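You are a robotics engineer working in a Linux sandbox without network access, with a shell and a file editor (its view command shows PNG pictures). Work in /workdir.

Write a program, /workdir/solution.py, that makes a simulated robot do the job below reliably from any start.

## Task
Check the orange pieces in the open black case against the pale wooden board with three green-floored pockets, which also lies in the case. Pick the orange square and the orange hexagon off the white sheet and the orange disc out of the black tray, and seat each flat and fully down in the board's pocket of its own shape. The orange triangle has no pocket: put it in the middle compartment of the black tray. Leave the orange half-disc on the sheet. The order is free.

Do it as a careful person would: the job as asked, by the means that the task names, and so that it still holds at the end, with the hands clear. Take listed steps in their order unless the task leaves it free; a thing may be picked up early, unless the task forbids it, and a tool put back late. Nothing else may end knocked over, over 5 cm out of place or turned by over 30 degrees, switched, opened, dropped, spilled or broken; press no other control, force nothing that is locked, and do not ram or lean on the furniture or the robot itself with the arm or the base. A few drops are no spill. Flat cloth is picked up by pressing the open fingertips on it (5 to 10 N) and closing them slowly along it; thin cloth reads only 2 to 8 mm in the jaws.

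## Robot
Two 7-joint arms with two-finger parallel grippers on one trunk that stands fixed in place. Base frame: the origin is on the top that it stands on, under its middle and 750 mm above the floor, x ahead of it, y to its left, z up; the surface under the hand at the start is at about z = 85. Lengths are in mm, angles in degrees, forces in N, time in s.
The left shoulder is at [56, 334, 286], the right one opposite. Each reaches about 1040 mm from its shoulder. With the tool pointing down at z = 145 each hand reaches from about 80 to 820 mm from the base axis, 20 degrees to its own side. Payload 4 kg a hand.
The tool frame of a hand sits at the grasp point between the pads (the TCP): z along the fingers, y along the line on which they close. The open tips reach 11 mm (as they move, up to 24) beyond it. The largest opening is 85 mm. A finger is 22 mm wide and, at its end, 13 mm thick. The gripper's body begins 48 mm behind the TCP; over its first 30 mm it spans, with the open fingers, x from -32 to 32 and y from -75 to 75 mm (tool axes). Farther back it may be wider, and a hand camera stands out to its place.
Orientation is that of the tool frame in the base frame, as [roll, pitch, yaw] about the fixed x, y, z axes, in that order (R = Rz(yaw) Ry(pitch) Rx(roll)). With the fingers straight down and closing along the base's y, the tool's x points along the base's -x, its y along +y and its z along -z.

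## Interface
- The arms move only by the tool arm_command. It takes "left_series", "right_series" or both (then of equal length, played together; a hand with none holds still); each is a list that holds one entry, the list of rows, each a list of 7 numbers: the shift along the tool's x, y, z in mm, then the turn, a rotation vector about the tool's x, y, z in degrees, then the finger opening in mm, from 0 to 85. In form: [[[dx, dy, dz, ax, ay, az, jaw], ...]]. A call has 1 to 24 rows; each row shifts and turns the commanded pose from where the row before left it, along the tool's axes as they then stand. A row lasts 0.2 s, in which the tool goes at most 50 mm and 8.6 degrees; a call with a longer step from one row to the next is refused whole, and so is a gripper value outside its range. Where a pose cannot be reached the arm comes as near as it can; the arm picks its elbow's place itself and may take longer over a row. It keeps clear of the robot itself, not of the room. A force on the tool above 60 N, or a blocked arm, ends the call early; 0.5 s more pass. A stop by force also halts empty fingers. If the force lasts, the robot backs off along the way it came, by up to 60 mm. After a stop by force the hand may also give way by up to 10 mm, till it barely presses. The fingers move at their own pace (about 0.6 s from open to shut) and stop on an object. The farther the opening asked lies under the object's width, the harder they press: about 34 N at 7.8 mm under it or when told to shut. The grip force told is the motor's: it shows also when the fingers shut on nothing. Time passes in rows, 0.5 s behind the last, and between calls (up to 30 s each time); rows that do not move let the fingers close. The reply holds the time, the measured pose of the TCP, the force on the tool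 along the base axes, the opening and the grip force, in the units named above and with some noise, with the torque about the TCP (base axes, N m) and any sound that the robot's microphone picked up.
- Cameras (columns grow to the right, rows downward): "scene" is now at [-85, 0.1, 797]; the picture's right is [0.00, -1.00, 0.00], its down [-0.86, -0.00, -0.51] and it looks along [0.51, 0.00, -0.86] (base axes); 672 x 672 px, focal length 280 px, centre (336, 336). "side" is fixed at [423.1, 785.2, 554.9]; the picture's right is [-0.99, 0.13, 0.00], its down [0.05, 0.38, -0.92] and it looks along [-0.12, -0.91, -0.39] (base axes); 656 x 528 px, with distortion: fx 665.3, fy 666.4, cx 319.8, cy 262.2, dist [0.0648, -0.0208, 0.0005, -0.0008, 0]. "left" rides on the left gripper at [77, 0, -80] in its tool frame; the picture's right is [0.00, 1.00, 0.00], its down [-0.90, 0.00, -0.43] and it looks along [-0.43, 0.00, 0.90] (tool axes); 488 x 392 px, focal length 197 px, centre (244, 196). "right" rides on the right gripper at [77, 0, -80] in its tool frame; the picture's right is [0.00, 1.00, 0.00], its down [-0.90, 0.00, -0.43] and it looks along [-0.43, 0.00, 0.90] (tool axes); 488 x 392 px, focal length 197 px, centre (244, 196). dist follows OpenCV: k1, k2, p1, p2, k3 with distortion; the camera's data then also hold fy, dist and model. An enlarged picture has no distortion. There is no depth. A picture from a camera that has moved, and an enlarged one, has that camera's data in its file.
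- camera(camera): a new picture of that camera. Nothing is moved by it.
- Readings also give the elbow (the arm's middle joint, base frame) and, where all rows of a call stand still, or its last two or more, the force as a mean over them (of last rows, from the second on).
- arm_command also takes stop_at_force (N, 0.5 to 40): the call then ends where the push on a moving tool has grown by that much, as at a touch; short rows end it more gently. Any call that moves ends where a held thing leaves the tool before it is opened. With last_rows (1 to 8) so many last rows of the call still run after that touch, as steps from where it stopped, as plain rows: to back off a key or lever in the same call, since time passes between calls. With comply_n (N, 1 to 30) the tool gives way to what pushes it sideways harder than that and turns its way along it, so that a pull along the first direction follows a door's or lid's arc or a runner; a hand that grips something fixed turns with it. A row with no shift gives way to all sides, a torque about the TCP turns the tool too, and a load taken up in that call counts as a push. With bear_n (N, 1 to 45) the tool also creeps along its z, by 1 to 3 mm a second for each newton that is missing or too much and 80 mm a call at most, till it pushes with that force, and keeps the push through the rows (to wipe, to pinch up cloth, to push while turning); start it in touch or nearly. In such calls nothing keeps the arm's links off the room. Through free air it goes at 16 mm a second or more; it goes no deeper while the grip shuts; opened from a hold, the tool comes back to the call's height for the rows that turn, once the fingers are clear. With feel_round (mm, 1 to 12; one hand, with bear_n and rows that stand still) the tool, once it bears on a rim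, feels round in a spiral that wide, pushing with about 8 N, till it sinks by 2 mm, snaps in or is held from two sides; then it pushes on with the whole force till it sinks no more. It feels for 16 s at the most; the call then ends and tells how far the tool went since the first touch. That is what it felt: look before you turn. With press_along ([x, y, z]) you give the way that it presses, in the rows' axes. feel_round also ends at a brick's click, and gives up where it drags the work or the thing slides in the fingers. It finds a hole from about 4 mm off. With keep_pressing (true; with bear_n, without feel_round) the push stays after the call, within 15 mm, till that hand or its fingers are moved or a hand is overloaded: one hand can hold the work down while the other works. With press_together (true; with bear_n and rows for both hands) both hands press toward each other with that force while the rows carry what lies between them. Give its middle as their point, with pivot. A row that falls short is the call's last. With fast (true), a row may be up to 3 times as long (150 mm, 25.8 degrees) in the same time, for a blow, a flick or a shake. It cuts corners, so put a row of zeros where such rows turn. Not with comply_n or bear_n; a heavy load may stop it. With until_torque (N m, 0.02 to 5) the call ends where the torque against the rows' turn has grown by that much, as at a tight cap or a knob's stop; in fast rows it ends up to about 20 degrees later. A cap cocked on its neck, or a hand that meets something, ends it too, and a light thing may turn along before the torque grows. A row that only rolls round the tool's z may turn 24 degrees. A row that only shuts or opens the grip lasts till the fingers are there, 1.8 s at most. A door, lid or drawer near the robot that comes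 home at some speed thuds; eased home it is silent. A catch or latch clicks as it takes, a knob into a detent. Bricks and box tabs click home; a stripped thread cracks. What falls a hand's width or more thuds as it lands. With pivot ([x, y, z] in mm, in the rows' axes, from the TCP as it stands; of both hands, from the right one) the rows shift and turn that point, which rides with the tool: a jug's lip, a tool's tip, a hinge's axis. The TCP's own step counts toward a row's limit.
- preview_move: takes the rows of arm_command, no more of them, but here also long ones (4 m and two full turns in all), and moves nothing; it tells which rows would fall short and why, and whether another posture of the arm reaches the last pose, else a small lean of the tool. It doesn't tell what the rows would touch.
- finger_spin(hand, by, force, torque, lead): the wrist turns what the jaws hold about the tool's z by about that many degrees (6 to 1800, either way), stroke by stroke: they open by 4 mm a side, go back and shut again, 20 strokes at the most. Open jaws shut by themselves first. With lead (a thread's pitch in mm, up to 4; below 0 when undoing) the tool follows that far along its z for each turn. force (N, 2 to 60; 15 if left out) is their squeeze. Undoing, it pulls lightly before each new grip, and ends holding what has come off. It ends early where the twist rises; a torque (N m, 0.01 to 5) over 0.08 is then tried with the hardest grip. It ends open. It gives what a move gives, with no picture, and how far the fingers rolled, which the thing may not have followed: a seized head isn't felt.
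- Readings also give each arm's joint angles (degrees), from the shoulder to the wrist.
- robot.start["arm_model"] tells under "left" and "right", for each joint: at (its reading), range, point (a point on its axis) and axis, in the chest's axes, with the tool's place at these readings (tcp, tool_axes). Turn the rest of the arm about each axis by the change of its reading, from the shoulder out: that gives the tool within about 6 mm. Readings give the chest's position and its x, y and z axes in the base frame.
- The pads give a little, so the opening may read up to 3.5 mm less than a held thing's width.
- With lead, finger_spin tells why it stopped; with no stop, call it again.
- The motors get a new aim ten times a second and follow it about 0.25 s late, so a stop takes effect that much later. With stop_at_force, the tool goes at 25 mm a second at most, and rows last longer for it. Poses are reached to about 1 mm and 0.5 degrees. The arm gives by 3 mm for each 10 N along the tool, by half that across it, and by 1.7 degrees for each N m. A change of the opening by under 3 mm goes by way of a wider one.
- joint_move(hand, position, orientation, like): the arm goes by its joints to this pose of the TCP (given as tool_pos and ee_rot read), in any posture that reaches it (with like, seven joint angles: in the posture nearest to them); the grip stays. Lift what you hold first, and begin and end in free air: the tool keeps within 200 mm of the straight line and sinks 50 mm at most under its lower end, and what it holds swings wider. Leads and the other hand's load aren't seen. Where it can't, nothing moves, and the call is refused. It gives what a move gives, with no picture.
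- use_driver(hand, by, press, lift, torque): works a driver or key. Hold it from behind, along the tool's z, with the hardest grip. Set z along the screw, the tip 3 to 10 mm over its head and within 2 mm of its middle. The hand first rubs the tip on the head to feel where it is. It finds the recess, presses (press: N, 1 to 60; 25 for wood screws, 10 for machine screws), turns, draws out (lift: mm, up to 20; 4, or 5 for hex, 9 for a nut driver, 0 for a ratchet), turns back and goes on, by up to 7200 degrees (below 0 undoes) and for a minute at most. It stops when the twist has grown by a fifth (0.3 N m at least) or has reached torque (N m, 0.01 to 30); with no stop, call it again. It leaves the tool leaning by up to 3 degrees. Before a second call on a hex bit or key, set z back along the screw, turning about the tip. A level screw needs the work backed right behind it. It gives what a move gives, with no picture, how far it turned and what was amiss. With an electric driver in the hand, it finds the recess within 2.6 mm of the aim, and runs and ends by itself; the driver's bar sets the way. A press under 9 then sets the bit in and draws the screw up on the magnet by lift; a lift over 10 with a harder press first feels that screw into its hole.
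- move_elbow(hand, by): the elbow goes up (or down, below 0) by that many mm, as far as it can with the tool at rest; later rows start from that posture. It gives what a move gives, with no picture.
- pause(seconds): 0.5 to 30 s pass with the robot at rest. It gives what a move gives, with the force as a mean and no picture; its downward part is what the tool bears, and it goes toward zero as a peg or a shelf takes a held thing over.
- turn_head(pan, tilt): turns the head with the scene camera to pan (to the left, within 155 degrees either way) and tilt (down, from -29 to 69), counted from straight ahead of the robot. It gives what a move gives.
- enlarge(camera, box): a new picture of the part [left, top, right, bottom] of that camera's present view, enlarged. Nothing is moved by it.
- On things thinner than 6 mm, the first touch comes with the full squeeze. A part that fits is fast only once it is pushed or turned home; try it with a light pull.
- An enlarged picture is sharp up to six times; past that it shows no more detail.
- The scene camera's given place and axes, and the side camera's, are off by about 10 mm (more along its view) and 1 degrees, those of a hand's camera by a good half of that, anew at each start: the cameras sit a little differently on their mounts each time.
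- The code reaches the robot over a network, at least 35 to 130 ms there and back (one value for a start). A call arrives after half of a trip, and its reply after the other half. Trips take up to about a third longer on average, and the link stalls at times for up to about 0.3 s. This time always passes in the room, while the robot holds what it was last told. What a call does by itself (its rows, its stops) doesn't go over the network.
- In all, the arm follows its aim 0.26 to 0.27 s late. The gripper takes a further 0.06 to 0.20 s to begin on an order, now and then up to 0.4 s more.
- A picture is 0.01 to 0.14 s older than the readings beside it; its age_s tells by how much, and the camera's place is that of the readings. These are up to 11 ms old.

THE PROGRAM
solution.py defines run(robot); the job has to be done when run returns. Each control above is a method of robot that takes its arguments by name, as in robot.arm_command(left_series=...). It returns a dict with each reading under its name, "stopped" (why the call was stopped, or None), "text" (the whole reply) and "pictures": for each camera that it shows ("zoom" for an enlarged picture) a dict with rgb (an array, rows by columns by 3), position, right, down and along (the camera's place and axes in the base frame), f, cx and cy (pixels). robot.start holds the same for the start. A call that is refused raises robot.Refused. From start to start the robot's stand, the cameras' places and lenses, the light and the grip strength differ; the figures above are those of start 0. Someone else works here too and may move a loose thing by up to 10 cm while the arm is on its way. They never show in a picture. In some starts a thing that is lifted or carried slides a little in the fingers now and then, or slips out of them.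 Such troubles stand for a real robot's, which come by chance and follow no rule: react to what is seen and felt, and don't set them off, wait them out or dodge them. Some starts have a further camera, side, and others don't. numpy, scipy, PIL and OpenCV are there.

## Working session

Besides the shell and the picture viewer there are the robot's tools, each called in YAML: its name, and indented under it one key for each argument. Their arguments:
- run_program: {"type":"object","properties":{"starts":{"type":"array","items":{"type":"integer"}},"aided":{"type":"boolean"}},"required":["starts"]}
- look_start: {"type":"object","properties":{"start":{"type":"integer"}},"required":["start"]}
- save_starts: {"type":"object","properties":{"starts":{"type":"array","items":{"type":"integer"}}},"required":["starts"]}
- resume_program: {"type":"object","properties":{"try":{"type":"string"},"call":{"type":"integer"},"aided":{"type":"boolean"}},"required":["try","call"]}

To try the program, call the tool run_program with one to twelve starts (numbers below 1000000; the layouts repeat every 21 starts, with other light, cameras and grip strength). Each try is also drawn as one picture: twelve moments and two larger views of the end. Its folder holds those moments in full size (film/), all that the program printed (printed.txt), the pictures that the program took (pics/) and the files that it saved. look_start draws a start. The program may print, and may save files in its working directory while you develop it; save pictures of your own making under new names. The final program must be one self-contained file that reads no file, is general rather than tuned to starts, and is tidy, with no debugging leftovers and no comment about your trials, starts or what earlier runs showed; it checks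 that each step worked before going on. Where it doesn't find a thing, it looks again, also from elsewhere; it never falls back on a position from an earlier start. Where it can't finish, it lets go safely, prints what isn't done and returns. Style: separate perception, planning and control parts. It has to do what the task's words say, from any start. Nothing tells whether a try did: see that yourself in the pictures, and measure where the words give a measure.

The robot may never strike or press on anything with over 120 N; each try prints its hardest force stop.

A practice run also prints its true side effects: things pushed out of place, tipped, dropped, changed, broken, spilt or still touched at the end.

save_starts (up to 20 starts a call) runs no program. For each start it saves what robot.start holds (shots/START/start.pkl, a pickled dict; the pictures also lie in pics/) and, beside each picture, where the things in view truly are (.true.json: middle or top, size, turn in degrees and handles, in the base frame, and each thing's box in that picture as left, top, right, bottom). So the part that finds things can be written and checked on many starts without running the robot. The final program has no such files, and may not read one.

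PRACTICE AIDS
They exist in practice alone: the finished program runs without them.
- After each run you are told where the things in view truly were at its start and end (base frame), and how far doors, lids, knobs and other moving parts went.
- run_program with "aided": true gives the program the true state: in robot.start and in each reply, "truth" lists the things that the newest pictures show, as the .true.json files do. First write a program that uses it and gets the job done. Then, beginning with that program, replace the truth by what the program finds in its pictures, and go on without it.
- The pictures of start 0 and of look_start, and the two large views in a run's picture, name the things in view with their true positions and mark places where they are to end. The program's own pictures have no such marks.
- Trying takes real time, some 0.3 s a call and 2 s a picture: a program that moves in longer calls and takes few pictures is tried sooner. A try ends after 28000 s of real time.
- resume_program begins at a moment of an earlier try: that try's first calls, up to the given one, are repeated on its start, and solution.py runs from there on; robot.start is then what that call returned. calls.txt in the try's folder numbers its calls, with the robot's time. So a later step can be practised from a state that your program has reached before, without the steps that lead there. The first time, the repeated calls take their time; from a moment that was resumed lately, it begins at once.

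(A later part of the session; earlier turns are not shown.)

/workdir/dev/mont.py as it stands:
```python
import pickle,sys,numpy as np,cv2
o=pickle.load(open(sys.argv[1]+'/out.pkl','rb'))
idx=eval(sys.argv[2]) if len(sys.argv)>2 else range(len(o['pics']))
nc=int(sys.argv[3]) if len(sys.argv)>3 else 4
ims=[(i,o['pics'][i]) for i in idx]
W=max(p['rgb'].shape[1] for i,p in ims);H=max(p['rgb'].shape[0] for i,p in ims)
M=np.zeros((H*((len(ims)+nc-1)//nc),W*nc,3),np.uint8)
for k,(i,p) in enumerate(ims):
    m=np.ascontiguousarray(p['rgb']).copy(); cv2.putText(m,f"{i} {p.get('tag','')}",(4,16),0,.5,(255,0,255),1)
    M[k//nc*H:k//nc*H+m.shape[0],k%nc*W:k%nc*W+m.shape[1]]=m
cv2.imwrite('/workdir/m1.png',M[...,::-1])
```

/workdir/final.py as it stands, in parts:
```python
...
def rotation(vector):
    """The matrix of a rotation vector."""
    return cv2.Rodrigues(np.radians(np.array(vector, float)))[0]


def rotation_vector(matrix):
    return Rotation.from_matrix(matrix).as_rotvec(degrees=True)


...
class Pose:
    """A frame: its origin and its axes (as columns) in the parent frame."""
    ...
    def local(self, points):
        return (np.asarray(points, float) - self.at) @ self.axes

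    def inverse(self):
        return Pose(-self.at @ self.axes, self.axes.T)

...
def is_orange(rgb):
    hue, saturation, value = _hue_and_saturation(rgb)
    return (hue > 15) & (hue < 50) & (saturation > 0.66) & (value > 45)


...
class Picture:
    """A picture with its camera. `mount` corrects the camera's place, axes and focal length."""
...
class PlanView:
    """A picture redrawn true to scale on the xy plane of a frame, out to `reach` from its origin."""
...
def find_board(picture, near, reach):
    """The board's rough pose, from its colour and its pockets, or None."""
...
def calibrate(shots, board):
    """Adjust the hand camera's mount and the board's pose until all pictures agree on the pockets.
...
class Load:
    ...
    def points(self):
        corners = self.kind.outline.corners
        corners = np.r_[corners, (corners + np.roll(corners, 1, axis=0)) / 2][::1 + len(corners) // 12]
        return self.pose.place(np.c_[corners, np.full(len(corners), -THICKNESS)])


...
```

```bash
cd /workdir; python3 - <<'E'
import pickle
for r in ('008_start0','008_start2'):
    d=pickle.load(open(f'runs/{r}/out.pkl','rb'))
    print(r,[(i,p['tag'].split('/')[-2:]) for i,p in enumerate(d['pics']) if 'look_at' in p['tag']])
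print(d['pics'][47]['truth'])
E
python3 dev/mont.py runs/008_start0 "[38,39,58,63,64,72,73]+list(range(80,105))[-13:-8]" 3
```

```text
008_start0 [(13, ['pick', 'look_at']), (14, ['look_at_load', 'look_at']), (15, ['look_at_load', 'look_at']), (17, ['look_at_load', 'look_at']), (18, ['put', 'look_at']), (19, ['pick', 'look_at']), (20, ['look_at_load', 'look_at']), (30, ['pick', 'look_at']), (38, ['pick', 'look_at']), (39, ['look_at_load', 'look_at']), (47, ['pick', 'look_at']), (52, ['pick', 'look_at']), (53, ['look_at_load', 'look_at']), (54, ['look_at_load', 'look_at']), (56, ['look_at_load', 'look_at']), (57, ['put', 'look_at']), (58, ['pick', 'look_at']), (63, ['pick', 'look_at']), (64, ['look_at_load', 'look_at']), (72, ['pick', 'look_at']), (73, ['look_at_load', 'look_at']), (86, ['pick', 'look_at']), (87, ['look_at_load', 'look_at']), (88, ['look_at_load', 'look_at']), (90, ['look_at_load', 'look_at']), (91, ['put', 'look_at']), (100, ['pick', 'look_at']), (101, ['look_at_load', 'look_at']), (102, ['look_at_load', 'look_at']), (103, ['look_at_load', 'look_at']), (104, ['put', 'look_at'])]
008_start2 [(13, ['pick', 'look_at']), (14, ['look_at_load', 'look_at']), (15, ['look_at_load', 'look_at']), (17, ['look_at_load', 'look_at']), (18, ['put', 'look_at']), (19, ['pick', 'look_at']), (20, ['look_at_load', 'look_at']), (21, ['look_at_load', 'look_at']), (31, ['pick', 'look_at']), (41, ['pick', 'look_at']), (42, ['look_at_load', 'look_at']), (47, ['pick', 'look_at']), (55, ['pick', 'look_at']), (63, ['pick', 'look_at']), (64, ['look_at_load', 'look_at']), (65, ['look_at_load', 'look_at']), (67, ['look_at_load', 'look_at']), (68, ['put', 'look_at']), (73, ['pick', 'look_at']), (81, ['pick', 'look_at']), (89, ['pick', 'look_at']), (90, ['look_at_load', 'look_at'])]
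[{'name': 'triangle piece', 'centre': [460.0, 55.0, 91.0], 'size': [32.0, 37.0, 5.0], 'yaw': -90.0, 'tilt': 0, 'foot_top_z': [88.0, 93.0]}, {'name': 'sorting tray middle compartment', 'top': [568.0, 2.0, 88.0], 'size': [68.0, 88.0], 'yaw': -90.0}, {'name': 'square piece', 'centre': [229.0, 95.0, 94.0], 'size': [41.0, 41.0, 5.0], 'yaw': 180.0, 'tilt': 0, 'foot_top_z': [91.0, 96.0]}, {'name': 'shape board square pocket', 'top': [230.0, 94.0, 91.0], 'size': [45.0, 45.0], 'yaw': -90.0}, {'name': 'disc piece', 'centre': [231.0, 26.0, 94.0], 'size': [41.0, 41.0, 5.0], 'yaw': -31.0, 'tilt': 0, 'foot_top_z': [91.0, 96.0]}, {'name': 'shape board disc pocket', 'top': [230.0, 24.0, 91.0], 'size': [45.0, 45.0], 'yaw': -90.0}, {'name': 'hexagon piece', 'centre': [360.0, 39.0, 91.0], 'size': [44.0, 38.0, 5.0], 'yaw': -150.0, 'tilt': 0, 'foot_top_z': [88.0, 93.0]}, {'name': 'shape board hexagon pocket', 'top': [229.0, -46.0, 91.0], 'size': [45.0, 45.0], 'yaw': -90.0}, {'name': 'white sheet', 'centre': [400.0, 0.0, 87.0], 'size': [230.0, 235.0, 3.0], 'yaw': -90.0, 'tilt': 0, 'foot_top_z': [85.0, 88.0]}, {'name': 'semicircle piece', 'centre': [438.0, -24.0, 91.0], 'size': [43.0, 22.0, 5.0], 'yaw': 37.0, 'tilt': 0, 'foot_top_z': [88.0, 93.0]}, {'name': 'black sorting tray', 'centre': [568.0, 2.0, 101.0], 'size': [224.0, 96.0, 32.0], 'yaw': -90.0, 'tilt': 0, 'foot_top_z': [85.0, 117.0]}, {'name': 'dimmer knob', 'centre': [439.0, -177.0, 377.0], 'handles': [[441.0, -178.0, 377.0]], 'moves': 'turns', 'axis': [-0.97, 0.24, 0.0], 'pivot': [433.0, -176.0, 377.0], 'now': 180.0, 'shut_open': [0.0, 270.0]}, {'name': 'ribbon cable', 'centre': [428.0, 280.0, 92.0], 'moves': 'turns', 'axis': [0.9, -0.15, 0.41], 'pivot': [417.0, 309.0, 106.0], 'now': 0.0, 'shut_open': [-70.0, 70.0]}, {'name': 'light dimmer',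 'centre': [422.0, -173.0, 377.0], 'moves': 'turns', 'axis': [0.0, 0.23, 0.97], 'pivot': [422.0, -181.0, 342.0], 'now': 0.0, 'shut_open': [0.0, 50.0]}, {'name': 'black thumb screw', 'centre': [378.0, -149.0, 104.0], 'handles': [[378.0, -149.0, 104.0]], 'moves': 'turns', 'axis': [-0.99, -0.12, 0.0], 'pivot': [389.0, -148.0, 104.0], 'now': -0.0, 'shut_open': [0.0, 180.0]}, {'name': 'barrel plug', 'centre': [374.0, 272.0, 91.0], 'size': [38.0, 14.0, 12.0], 'yaw': -93.0, 'tilt': 0, 'foot_top_z': [85.0, 97.0]}]
```

View /workdir/m1.png

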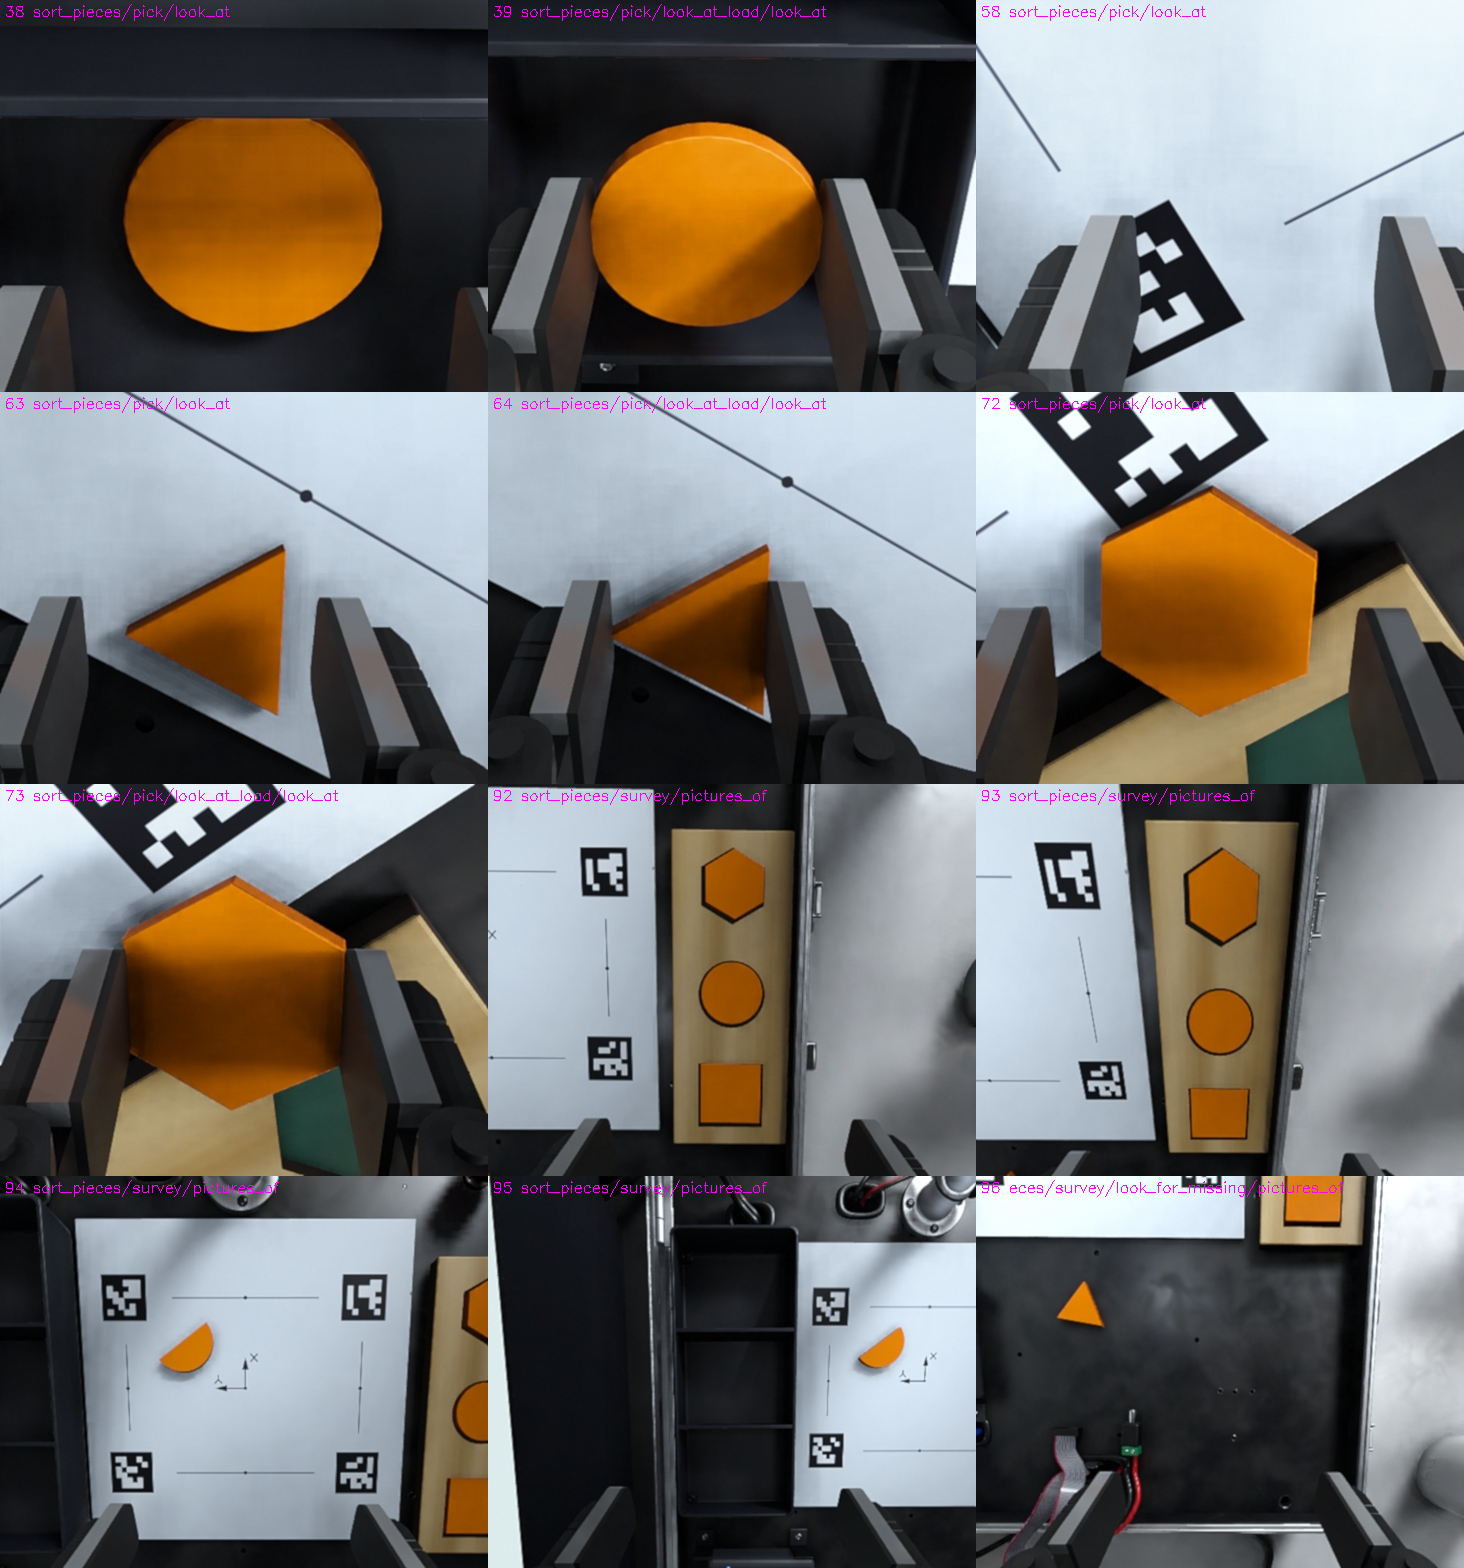

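```bash
cd /workdir; cat > dev/ld.py <<'E'
import sys,pickle,numpy as np,cv2
sys.path.insert(0,'/workdir')
from final import *
import final as F
np.set_printoptions(precision=2,suppress=True,linewidth=200)
def toolpose(st): return Pose(st['left_tool_pos'],Rotation.from_euler('xyz',st['left_ee_rot'],degrees=True).as_matrix())
def load(r):
    d=pickle.load(open(f'/workdir/runs/{r}/out.pkl','rb'))
    import os
    f=f'/workdir/runs/{r}/mount.pkl'
    if not os.path.exists(f):
        shots=[p for p in d['pics'] if 'calibrate' in p['tag']][:7]
        b=[t for p in d['pics'][:9] for t in (p['truth'] or []) if t['name']=='shape board disc pocket']
        if b: b=Pose([*b[0]['top'][:2],94.7])
        else: b=find_board(Picture(shots[0]),[250,30],200)
        m,b,s=calibrate(shots,b); pickle.dump((m,b.at,b.axes),open(f,'wb'))
    m,at,ax=pickle.load(open(f,'rb'))
    d['mount'],d['board']=m,Pose(at,ax)
    d['P']=[Picture(p,m if p['cam']!='scene' else np.zeros(7)) for p in d['pics']]
    d['T']=[toolpose(p['state']) for p in d['pics']]
    return d
E
cat > dev/t6.py <<'E'
from ld import *
for r,groups in (('008_start0',[(14,15,17),(53,54,56),(87,88,90),(101,102,103)]),('008_start2',[(14,15,17),(20,21),(64,65,67)])):
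    d=load(r); ims=[]
    for g in groups:
        row=[]
        for i in g:
            P,T=d['P'][i],d['T'][i]
            gap=d['pics'][i]['state']['left_finger_gap']
            plane=T@Pose((0,0,19))
            v=PlanView(P,plane,36,0.15)
            im=np.clip(v.rgb,0,255).astype(np.uint8)
            m=is_orange(v.rgb); pts=plane.local(v.points[m])
            print(r,i,d['pics'][i]['state']['time'],gap,'centroid',pts.mean(0)[:2],'area',round(m.sum()*.0225,1),'x ext',np.percentile(pts[:,0],[.1,99.9]))
            row.append(im)
E
cd dev; python3 t6.py
```

```text
008_start0 14 85.3 41.2 centroid [-5.68 -1.23] area 2141.0 x ext [-30.    19.95]
008_start0 15 90.5 41.2 centroid [-6.97 -0.23] area 2052.5 x ext [-31.65  19.05]
008_start0 17 94.2 41.2 centroid [-7.18 -0.47] area 2041.9 x ext [-31.8  18.9]
008_start0 53 451.0 40.7 centroid [ 0.24 -1.6 ] area 1520.6 x ext [-22.2   23.25]
008_start0 54 454.1 40.7 centroid [ 0.55 -0.92] area 1479.1 x ext [-21.9  23.4]
008_start0 56 458.6 40.7 centroid [ 0.1  -2.04] area 1527.8 x ext [-22.2  23.1]
008_start0 87 691.6 38.5 centroid [-0.91 -0.45] area 1490.4 x ext [-25.65  23.7 ]
008_start0 88 705.3 38.5 centroid [-0.49 -1.19] area 1543.6 x ext [-25.2  24.3]
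008_start0 90 715.4 38.5 centroid [-0.85 -1.05] area 1538.4 x ext [-25.8   24.15]
008_start0 101 776.5 32.2 centroid [ 1.75 -6.37] area 752.0 x ext [-16.8  21. ]
008_start0 102 790.1 32.2 centroid [ 2.68 -5.54] area 678.0 x ext [-16.35  21.28]
008_start0 103 793.4 32.2 centroid [ 2.11 -5.37] area 629.6 x ext [-15.9   19.95]
008_start2 14 84.2 41.5 centroid [-6.26  1.01] area 2074.3 x ext [-31.35  20.1 ]
008_start2 15 90.5 41.5 centroid [-5.54  0.55] area 2044.0 x ext [-30.75  21.15]
008_start2 17 95.6 41.5 centroid [-5.86  0.44] area 2076.9 x ext [-31.05  21.  ]
008_start2 20 122.8 38.1 centroid [-6.38  1.63] area 1394.6 x ext [-32.1  19.5]
008_start2 21 128.1 38.1 centroid [-4.45  0.58] area 1467.0 x ext [-31.05  21.3 ]
008_start2 64 445.0 38.0 centroid [-3.21 -0.61] area 1339.0 x ext [-28.8   21.75]
008_start2 65 447.8 38.0 centroid [-3.38 -0.78] area 1358.6 x ext [-29.1   22.05]
008_start2 67 456.7 38.0 centroid [-4.03 -0.78] area 1323.4 x ext [-29.85  21.3 ]
```

```bash
cd /workdir/dev; cat > t6.py <<'E'
from ld import *
for r,groups in (('008_start0',[(14,15,17),(53,54,56),(87,88,90),(101,102,103)]),('008_start2',[(14,15,17),(20,21),(64,65,67)])):
    d=load(r); ims=[]
    it=toolpose(d['start']).inverse()@Picture(d['start']['pictures']['left']).camera
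    print(it.at)
    for g in groups:
        row=[]
        for i in g:
            P,T=d['P'][i],d['T'][i]
            T2=Picture(d['pics'][i]).camera@it.inverse()
            e=T.inverse()@T2
            gap=d['pics'][i]['state']['left_finger_gap']
            plane=T2@Pose((0,0,19))
            v=PlanView(P,plane,36,0.15)
            m=is_orange(v.rgb); pts=plane.local(v.points[m])
            print(r,i,d['pics'][i]['state']['time'],gap,'drift',e.at,rotation_vector(e.axes),'centroid',pts.mean(0)[:2],'area',round(m.sum()*.0225,1),'x ext',np.percentile(pts[:,0],[.1,99.9]))
print({k:v for k,v in d['pics'][20].items() if k not in('rgb','truth','state')})
print(d['log'][d['pics'][20]['n']-1])
E
python3 t6.py
```

```text
[ 76.6  -0.8 -80.3]
008_start0 14 85.3 41.2 drift [ 0.88 -0.11  0.22] [ 0.07 -0.01 -0.01] centroid [-6.74 -1.1 ] area 2149.6 x ext [-31.05  18.9 ]
008_start0 15 90.5 41.2 drift [-0.25  0.35 -0.1 ] [-0.03 -0.03 -0.08] centroid [-6.61 -0.62] area 2048.6 x ext [-31.35  19.35]
008_start0 17 94.2 41.2 drift [-0.36  0.05 -0.07] [-0.03  0.05 -0.06] centroid [-6.76 -0.55] area 2041.0 x ext [-31.35  19.35]
008_start0 53 451.0 40.7 drift [ 0.33 -0.19  0.12] [ 0.09 -0.03 -0.01] centroid [-0.17 -1.37] area 1524.3 x ext [-22.65  22.8 ]
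008_start0 54 454.1 40.7 drift [ 0.3  -0.07  0.3 ] [ 0.05 -0.04 -0.06] centroid [ 0.04 -0.83] area 1487.5 x ext [-22.5   22.95]
008_start0 56 458.6 40.7 drift [ 0.12 -0.57  0.22] [ 0.06 -0.03 -0.03] centroid [-0.17 -1.45] area 1534.2 x ext [-22.5   22.95]
008_start0 87 691.6 38.5 drift [-0.44 -0.04  0.4 ] [-0.01  0.04 -0.03] centroid [-0.79 -0.41] area 1503.7 x ext [-25.65  23.85]
008_start0 88 705.3 38.5 drift [ 0.27 -0.14  0.3 ] [ 0.07 -0.   -0.05] centroid [-1.   -1.04] area 1553.3 x ext [-25.8   23.85]
008_start0 90 715.4 38.5 drift [ 0.18 -0.23  0.1 ] [ 0.09 -0.02 -0.06] centroid [-1.09 -0.78] area 1540.9 x ext [-25.95  23.85]
008_start0 101 776.5 32.2 drift [ 0.69 -0.33  0.17] [ 0.12 -0.03 -0.  ] centroid [ 0.95 -6.  ] area 754.5 x ext [-17.55  20.17]
008_start0 102 790.1 32.2 drift [ 1.19 -0.03  0.19] [ 0.12  0.06 -0.05] centroid [ 1.35 -5.47] area 681.7 x ext [-17.7   19.95]
008_start0 103 793.4 32.2 drift [1.36 0.06 0.35] [0.1  0.01 0.01] centroid [ 0.5  -5.42] area 634.9 x ext [-17.55  18.45]
[ 77.8   0.  -79.9]
008_start2 14 84.2 41.5 drift [-0.43  0.9  -0.05] [-0.09 -0.02 -0.06] centroid [-5.77  0.08] area 2071.9 x ext [-30.75  20.55]
008_start2 15 90.5 41.5 drift [ 0.07 -0.1   0.14] [-0.03  0.06  0.  ] centroid [-5.77  0.64] area 2052.6 x ext [-31.05  21.  ]
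008_start2 17 95.6 41.5 drift [0.09 0.   0.11] [-0.05 -0.04 -0.03] centroid [-6.02  0.41] area 2080.7 x ext [-31.2   20.85]
008_start2 20 122.8 38.1 drift [-1.62  0.73 -0.5 ] [-0.04 -0.11 -0.07] centroid [-4.26  0.9 ] area 1378.4 x ext [-29.85  21.45]
008_start2 21 128.1 38.1 drift [-0.71  1.03 -0.14] [-0.09 -0.03 -0.  ] centroid [-3.6  -0.48] area 1462.6 x ext [-30.15  22.05]
008_start2 64 445.0 38.0 drift [-0.79  0.73 -0.11] [-0.06  0.   -0.04] centroid [-2.33 -1.36] area 1336.4 x ext [-27.9   22.65]
008_start2 65 447.8 38.0 drift [-0.79  0.62 -0.23] [-0.11 -0.02 -0.05] centroid [-2.39 -1.43] area 1352.0 x ext [-28.05  22.95]
008_start2 67 456.7 38.0 drift [-0.69  0.87 -0.62] [-0.08 -0.07 -0.03] centroid [-2.77 -1.65] area 1304.9 x ext [-28.5   22.35]
{'position': array([386.3, -82.4, 227.4]), 'right': array([-0.49, -0.87,  0.  ]), 'down': array([-0.86,  0.49,  0.1 ]), 'along': array([-0.09,  0.05, -0.99]), 'f': 550.1, 'cx': 267.7, 'cy': 45.4, 'age_s': 0.04, 'tag': 'sort_pieces/pick/look_at_load/look_at', 'cam': 'zoom', 'n': 76}
{'call': 'enlarge', 'kw': {'camera': 'left', 'box': [148, 180, 323, 320]}, 'tag': 'sort_pieces/pick/look_at_load/look_at', 'stopped': None, 'text': '2.79 times; it has an f, cx and cy of its own', '2.79 times; it has an f, cx and cy of its own': '', 'truth': [{'name': 'triangle piece', 'centre': [460.0, 55.0, 91.0], 'size': [32.0, 37.0, 5.0], 'yaw': -90.0, 'tilt': 0, 'foot_top_z': [88.0, 93.0]}, {'name': 'sorting tray middle compartment', 'top': [568.0, 2.0, 88.0], 'size': [68.0, 88.0], 'yaw': -90.0}, {'name': 'square piece', 'centre': [228.0, 91.0, 94.0], 'size': [41.0, 41.0, 5.0], 'yaw': -180.0, 'tilt': 0, 'foot_top_z': [91.0, 96.0]}, {'name': 'shape board square pocket', 'top': [229.0, 90.0, 91.0], 'size': [45.0, 45.0], 'yaw': -90.0}, {'name':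 'disc piece', 'centre': [571.0, 69.0, 92.0], 'size': [41.0, 41.0, 5.0], 'yaw': -90.0, 'tilt': 0, 'foot_top_z': [89.0, 94.0]}, {'name': 'shape board disc pocket', 'top': [229.0, 20.0, 91.0], 'size': [45.0, 45.0], 'yaw': -90.0}, {'name': 'hexagon piece', 'centre': [349.0, -61.0, 102.0], 'size': [44.0, 38.0, 5.0], 'yaw': -90.0, 'tilt': 1, 'foot_top_z': [99.0, 105.0]}, {'name': 'shape board hexagon pocket', 'top': [229.0, -50.0, 91.0], 'size': [45.0, 45.0], 'yaw': -90.0}, {'name': 'white sheet', 'centre': [400.0, 0.0, 87.0], 'size': [230.0, 235.0, 3.0], 'yaw': -90.0, 'tilt': 0, 'foot_top_z': [85.0, 88.0]}, {'name': 'black thumb screw', 'centre': [378.0, -149.0, 104.0], 'handles': [[378.0, -149.0, 104.0]], 'moves': 'turns', 'axis': [-0.99, -0.12, 0.0], 'pivot': [389.0, -148.0, 104.0], 'now': -0.0, 'shut_open': [0.0, 180.0]}, {'name': 'semicircle piece', 'centre': [438.0, -24.0, 91.0], 'size': [43.0, 22.0, 5.0], 'yaw': 37.0, 'tilt': 0, 'foot_top_z': [88.0, 93.0]}, {'name': 'stop button rim', 'centre': [239.0, -146.0, 104.0], 'handles': [[239.0, -146.0, 105.0]], 'moves': 'turns', 'axis': [0.0, 0.0, -1.0], 'pivot': [239.0, -146.0, 105.0], 'now': -0.0, 'shut_open': [0.0, 50.0]}, {'name': 'emergency stop button', 'centre': [239.0, -146.0, 104.0], 'handles': [[239.0, -146.0, 114.0]], 'moves': 'slides', 'axis': [0.0, 0.0, -1.0], 'now': -0.0, 'shut_open': [0.0, 4.0]}, {'name': 'wooden shape board', 'centre': [229.0, 20.0, 90.0], 'size': [210.0, 80.0, 10.0], 'yaw': -90.0, 'tilt': 0, 'foot_top_z': [85.0, 95.0]}, {'name': 'right latch lever', 'centre': [171.0, -45.0, 72.0], 'handles': [[167.0, -45.0, 57.0]], 'moves': 'turns', 'axis': [0.0, 1.0, 0.0], 'pivot': [171.0, -45.0, 90.0], 'now': -0.0, 'shut_open': [0.0, 110.0]}, {'name': 'power switch', 'centre': [173.0, -123.0, 55.0], 'handles':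 [[169.0, -123.0, 55.0]], 'moves': 'turns', 'axis': [0.0, 1.0, 0.0], 'pivot': [176.0, -123.0, 54.0], 'now': 12.0, 'shut_open': [-12.0, 12.0]}]}
```

```bash
cd /workdir/dev; cat > t7.py <<'E'
from ld import *
d=load('008_start2')
it=toolpose(d['start']).inverse()@Picture(d['start']['pictures']['left']).camera
pi={p['n']:i for i,p in enumerate(d['pics'])}
cmd=None
for n,l in enumerate(d['log'][:95],1):
    tag='/'.join(l['tag'].split('/')[-2:])
    if 'left_tool_pos' in l:
        m=toolpose(l)
        rows=l['kw'].get('left_series',[[]])[0]
        if cmd is None or l['call']=='joint_move' or l['stopped']: cmd=m; print(n,'reset',tag); continue
        for r in rows: cmd=cmd@Pose(r[:3],rotation(r[3:6]))
        print(n,l['time'],tag,len(rows),m.at-cmd.at,rotation_vector(m.axes@cmd.axes.T))
    elif n in pi and d['pics'][pi[n]]['cam']!='scene':
        m=Picture(d['pics'][pi[n]]).camera@it.inverse()
        print(n,'          PIC',m.at-cmd.at,rotation_vector(m.axes@cmd.axes.T))
E
python3 t7.py
```

```text
2 reset get_ready/take_posture
3 reset get_ready/take_posture
4 reset get_ready/take_posture
5           PIC [-0.33  0.48 -0.11] [0.03 0.01 0.03]
6 13.1 get_ready/follow 0 [ 0.2 -0.1  0.1] [0. 0. 0.]
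7 16.6 travel/follow 14 [ 1.27 -0.6  -0.  ] [0.2 0.  0.4]
8           PIC [ 1.45 -0.45  0.08] [0.16 0.09 0.39]
9 18.0 swing_elbow_out/raise_elbow 0 [ 1.37 -0.5  -0.  ] [ 0.1  0.1 -0.1]
10 20.2 travel/follow 8 [ 0.2  -0.18 -0.77] [-0.02  0.17 -0.03]
11           PIC [ 0.28 -0.01 -0.06] [-0.01  0.21 -0.03]
12 21.7 swing_elbow_out/raise_elbow 0 [ 0.3   0.02 -0.27] [-0.06 -0.05 -0.06]
13 24.9 travel/follow 13 [ 1.15 -0.41 -0.13] [-0.09  0.09  0.02]
14           PIC [ 0.78  0.15 -0.52] [-0.01  0.13  0.06]
15 27.8 travel/follow 11 [0.06 0.29 0.37] [-0.19 -0.01  0.12]
16           PIC [-0.88  0.96  0.54] [-0.18  0.01  0.13]
17 29.4 swing_elbow_out/raise_elbow 0 [-0.04  0.19 -0.13] [-0.19 -0.01  0.02]
18 31.4 travel/follow 7 [ 1.32 -0.01  1.08] [-0.19 -0.2   0.09]
19           PIC [0.89 0.75 0.98] [-0.08 -0.08  0.09]
20 33.2 swing_elbow_out/raise_elbow 0 [ 1.32 -0.41  1.18] [ 0.01 -0.01  0.12]
21 35.8 travel/follow 10 [0.04 0.21 0.19] [-0.16 -0.11  0.12]
22           PIC [-1.32  1.06  0.15] [-0.09 -0.03  0.14]
23 37.9 swing_elbow_out/raise_elbow 0 [0.24 0.21 0.09] [-0.21 -0.03  0.1 ]
24 40.7 travel/follow 11 [ 0.15 -0.25 -0.34] [-0.16 -0.16 -0.  ]
25           PIC [-1.73  0.02  0.08] [-0.18 -0.03  0.05]
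26 45.1 survey/grip 1 [-0.05 -0.25 -0.34] [-0.16 -0.16 -0.  ]
27 47.8 travel/follow 10 [-0.26 -0.8  -0.52] [-0.13  0.09  0.02]
28 50.4 travel/follow 10 [ 1.06 -0.62 -0.5 ] [-0.03  0.09  0.02]
29           PIC [ 0.36  0.55 -0.35] [ 0.03  0.16 -0.  ]
30 52.6 swing_elbow_out/raise_elbow 0 [ 1.26 -0.62 -0.4 ] [ 0.07 -0.    0.06]
31 54.6 travel/follow 7 [ 0.11 -0.74  0.04] [-0.03  0.2   0.06]
32           PIC [-0.96  0.35  0.44] [-0.01  0.23  0.08]
33 56.3 swing_elbow_out/raise_elbow 0 [ 0.11 -0.64 -0.36] [-0.13  0.2   0.06]
34 59.3 travel/follow 12 [0.11 0.29 1.41] [ 0.07 -0.08 -0.04]
35 61.1 swing_elbow_out/raise_elbow 0 [0.11 0.39 1.61] [ 0.07 -0.18 -0.11]
36 62.9 travel/follow 6 [0.55 0.6  1.51] [0.07 0.01 0.03]
37           PIC [-0.09  1.22  1.44] [0.09 0.13 0.02]
38 66.0 travel/follow 10 [ 0.72  0.14 -0.15] [0.07 0.29 0.12]
39           PIC [ 0.01  0.89 -0.2 ] [0.1  0.36 0.13]
40 74.0 travel/follow 12 [-0.28  1.14  0.63] [-0.1  -0.16 -0.03]
41 75.0 pick/grip 1 [-0.18  1.24  0.43] [-0.1  -0.16 -0.03]
42           PIC [-0.75  1.82  0.34] [-0.03 -0.1  -0.05]
43 76.7 settle/follow 5 [-0.24 -0.61 -0.01] [0.13 0.03 0.11]
44 77.5 settle/shift 1 [ 0.02  0.42 -0.26] [0.13 0.03 0.11]
45 78.2 settle/shift 1 [0.29 0.36 0.18] [0.13 0.03 0.11]
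46 reset touch_down/shift
47 81.1 pick/shift 1 [0.7  0.3  0.22] [0.05 0.08 0.07]
48 82.6 pick/grip 1 [0.3  0.4  0.72] [0. 0. 0.]
49 84.2 rise/follow 5 [-0.2   0.3   0.52] [0.1  0.16 0.  ]
50           PIC [-0.74  1.14  0.43] [0.17 0.23 0.03]
51 89.3 travel/follow 21 [0.26 1.63 0.41] [-0.09  0.07 -0.17]
52 90.5 swing_elbow_out/raise_elbow 0 [0.26 1.63 0.41] [-0.09  0.07 -0.07]
53           PIC [0.15 1.53 0.3 ] [-0.06  0.13 -0.08]
54           PIC [0.16 1.52 0.3 ] [-0.06  0.12 -0.09]
55 92.1 settle/follow 4 [0.45 0.92 0.05] [-0.19  0.33 -0.09]
56 92.9 settle/shift 1 [ 0.54  0.18 -0.28] [-0.19  0.33 -0.09]
57 93.7 settle/shift 1 [0.23 0.44 0.49] [-0.19  0.33 -0.09]
58 reset touch_down/shift
59           PIC [-0.12 -0.   -0.08] [ 0.05 -0.04  0.02]
60 97.2 let_go/grip 1 [-0.1  0.  -0.1] [0. 0. 0.]
61 98.8 rise/follow 5 [-0.5 -0.3 -0.3] [-0.09 -0.1  -0.  ]
62           PIC [-0.36 -0.02 -0.35] [-0.04 -0.07  0.  ]
63 103.5 travel/follow 13 [-0.27 -0.3  -1.19] [ 0.16 -0.06  0.1 ]
64 104.8 swing_elbow_out/raise_elbow 0 [-0.37 -0.3  -1.09] [ 0.1  -0.14  0.04]
65 108.0 travel/follow 13 [ 0.54 -0.35 -0.59] [ 0.17 -0.03 -0.14]
66 109.6 swing_elbow_out/raise_elbow 0 [ 0.34 -0.25 -0.69] [ 0.17 -0.03 -0.14]
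67 112.9 travel/follow 13 [-0.65  0.1  -0.78] [ 0.02 -0.29  0.12]
68 114.1 swing_elbow_out/raise_elbow 0 [-0.75  0.2  -0.78] [ 0.07 -0.2   0.12]
69 115.4 pick/grip 1 [-0.75  0.2  -0.78] [ 0.02 -0.29  0.12]
70           PIC [-2.34  0.32 -0.79] [ 0.04 -0.14  0.07]
71 117.1 settle/follow 5 [-0.53 -0.03 -1.34] [-0.08 -0.46  0.29]
72 reset touch_down/shift
73 119.5 pick/shift 1 [ 0.1  -0.2   0.27] [0. 0. 0.]
74 121.0 pick/grip 1 [ 0.1  -0.3   0.97] [0.3  0.52 0.  ]
75 122.8 rise/follow 5 [-0.09 -0.26  0.58] [0.3  0.52 0.  ]
76           PIC [-1.92 -0.06  0.5 ] [0.3  0.65 0.05]
77 126.8 travel/follow 15 [0.27 1.15 1.28] [-0.09  0.32 -0.16]
78 128.1 swing_elbow_out/raise_elbow 0 [1.07 1.05 1.28] [ 0.01  0.33 -0.06]
79           PIC [0.   1.67 1.06] [ 0.03  0.4  -0.1 ]
80 131.2 travel/follow 10 [0.16 1.4  1.31] [ 0.21  0.33 -0.16]
81 reset touch_down/shift
82 135.5 let_go/grip 1 [ 0.   0.  -0.1] [0. 0. 0.]
83 137.3 rise/follow 6 [ 0.1 -0.8  0.8] [ 0. -0.  0.]
84 138.7 rise/follow 4 [ 0.4 -0.6 -0.4] [-0.   -0.09  0.05]
85 139.9 survey/grip 1 [ 0.2 -0.6  0.7] [-0.   -0.09  0.05]
86 141.2 swing_elbow_out/raise_elbow 0 [ 0.4 -0.7  0. ] [-0.   -0.09  0.05]
87 143.8 travel/follow 10 [ 0.25  0.   -0.22] [-0.   -0.09 -0.05]
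88           PIC [-0.69  0.83 -0.4 ] [ 0.03  0.03 -0.03]
89 146.3 travel/follow 8 [-0.42 -0.23  0.57] [-0.3   0.01 -0.05]
90           PIC [-1.22  0.55  0.97] [-0.3   0.04 -0.04]
91 148.2 swing_elbow_out/raise_elbow 0 [-0.52 -0.23  0.47] [-0.4   0.01 -0.05]
92 151.0 travel/follow 11 [-0.7   0.38 -0.83] [ 0.1   0.11 -0.19]
93 152.7 swing_elbow_out/raise_elbow 0 [-0.9  -0.12 -0.53] [-0.1   0.01  0.15]
94 154.5 travel/follow 6 [-0.38  0.22  0.28] [-0.2   0.01 -0.25]
95           PIC [-1.28  1.24  0.03] [-0.19  0.06 -0.2 ]
```

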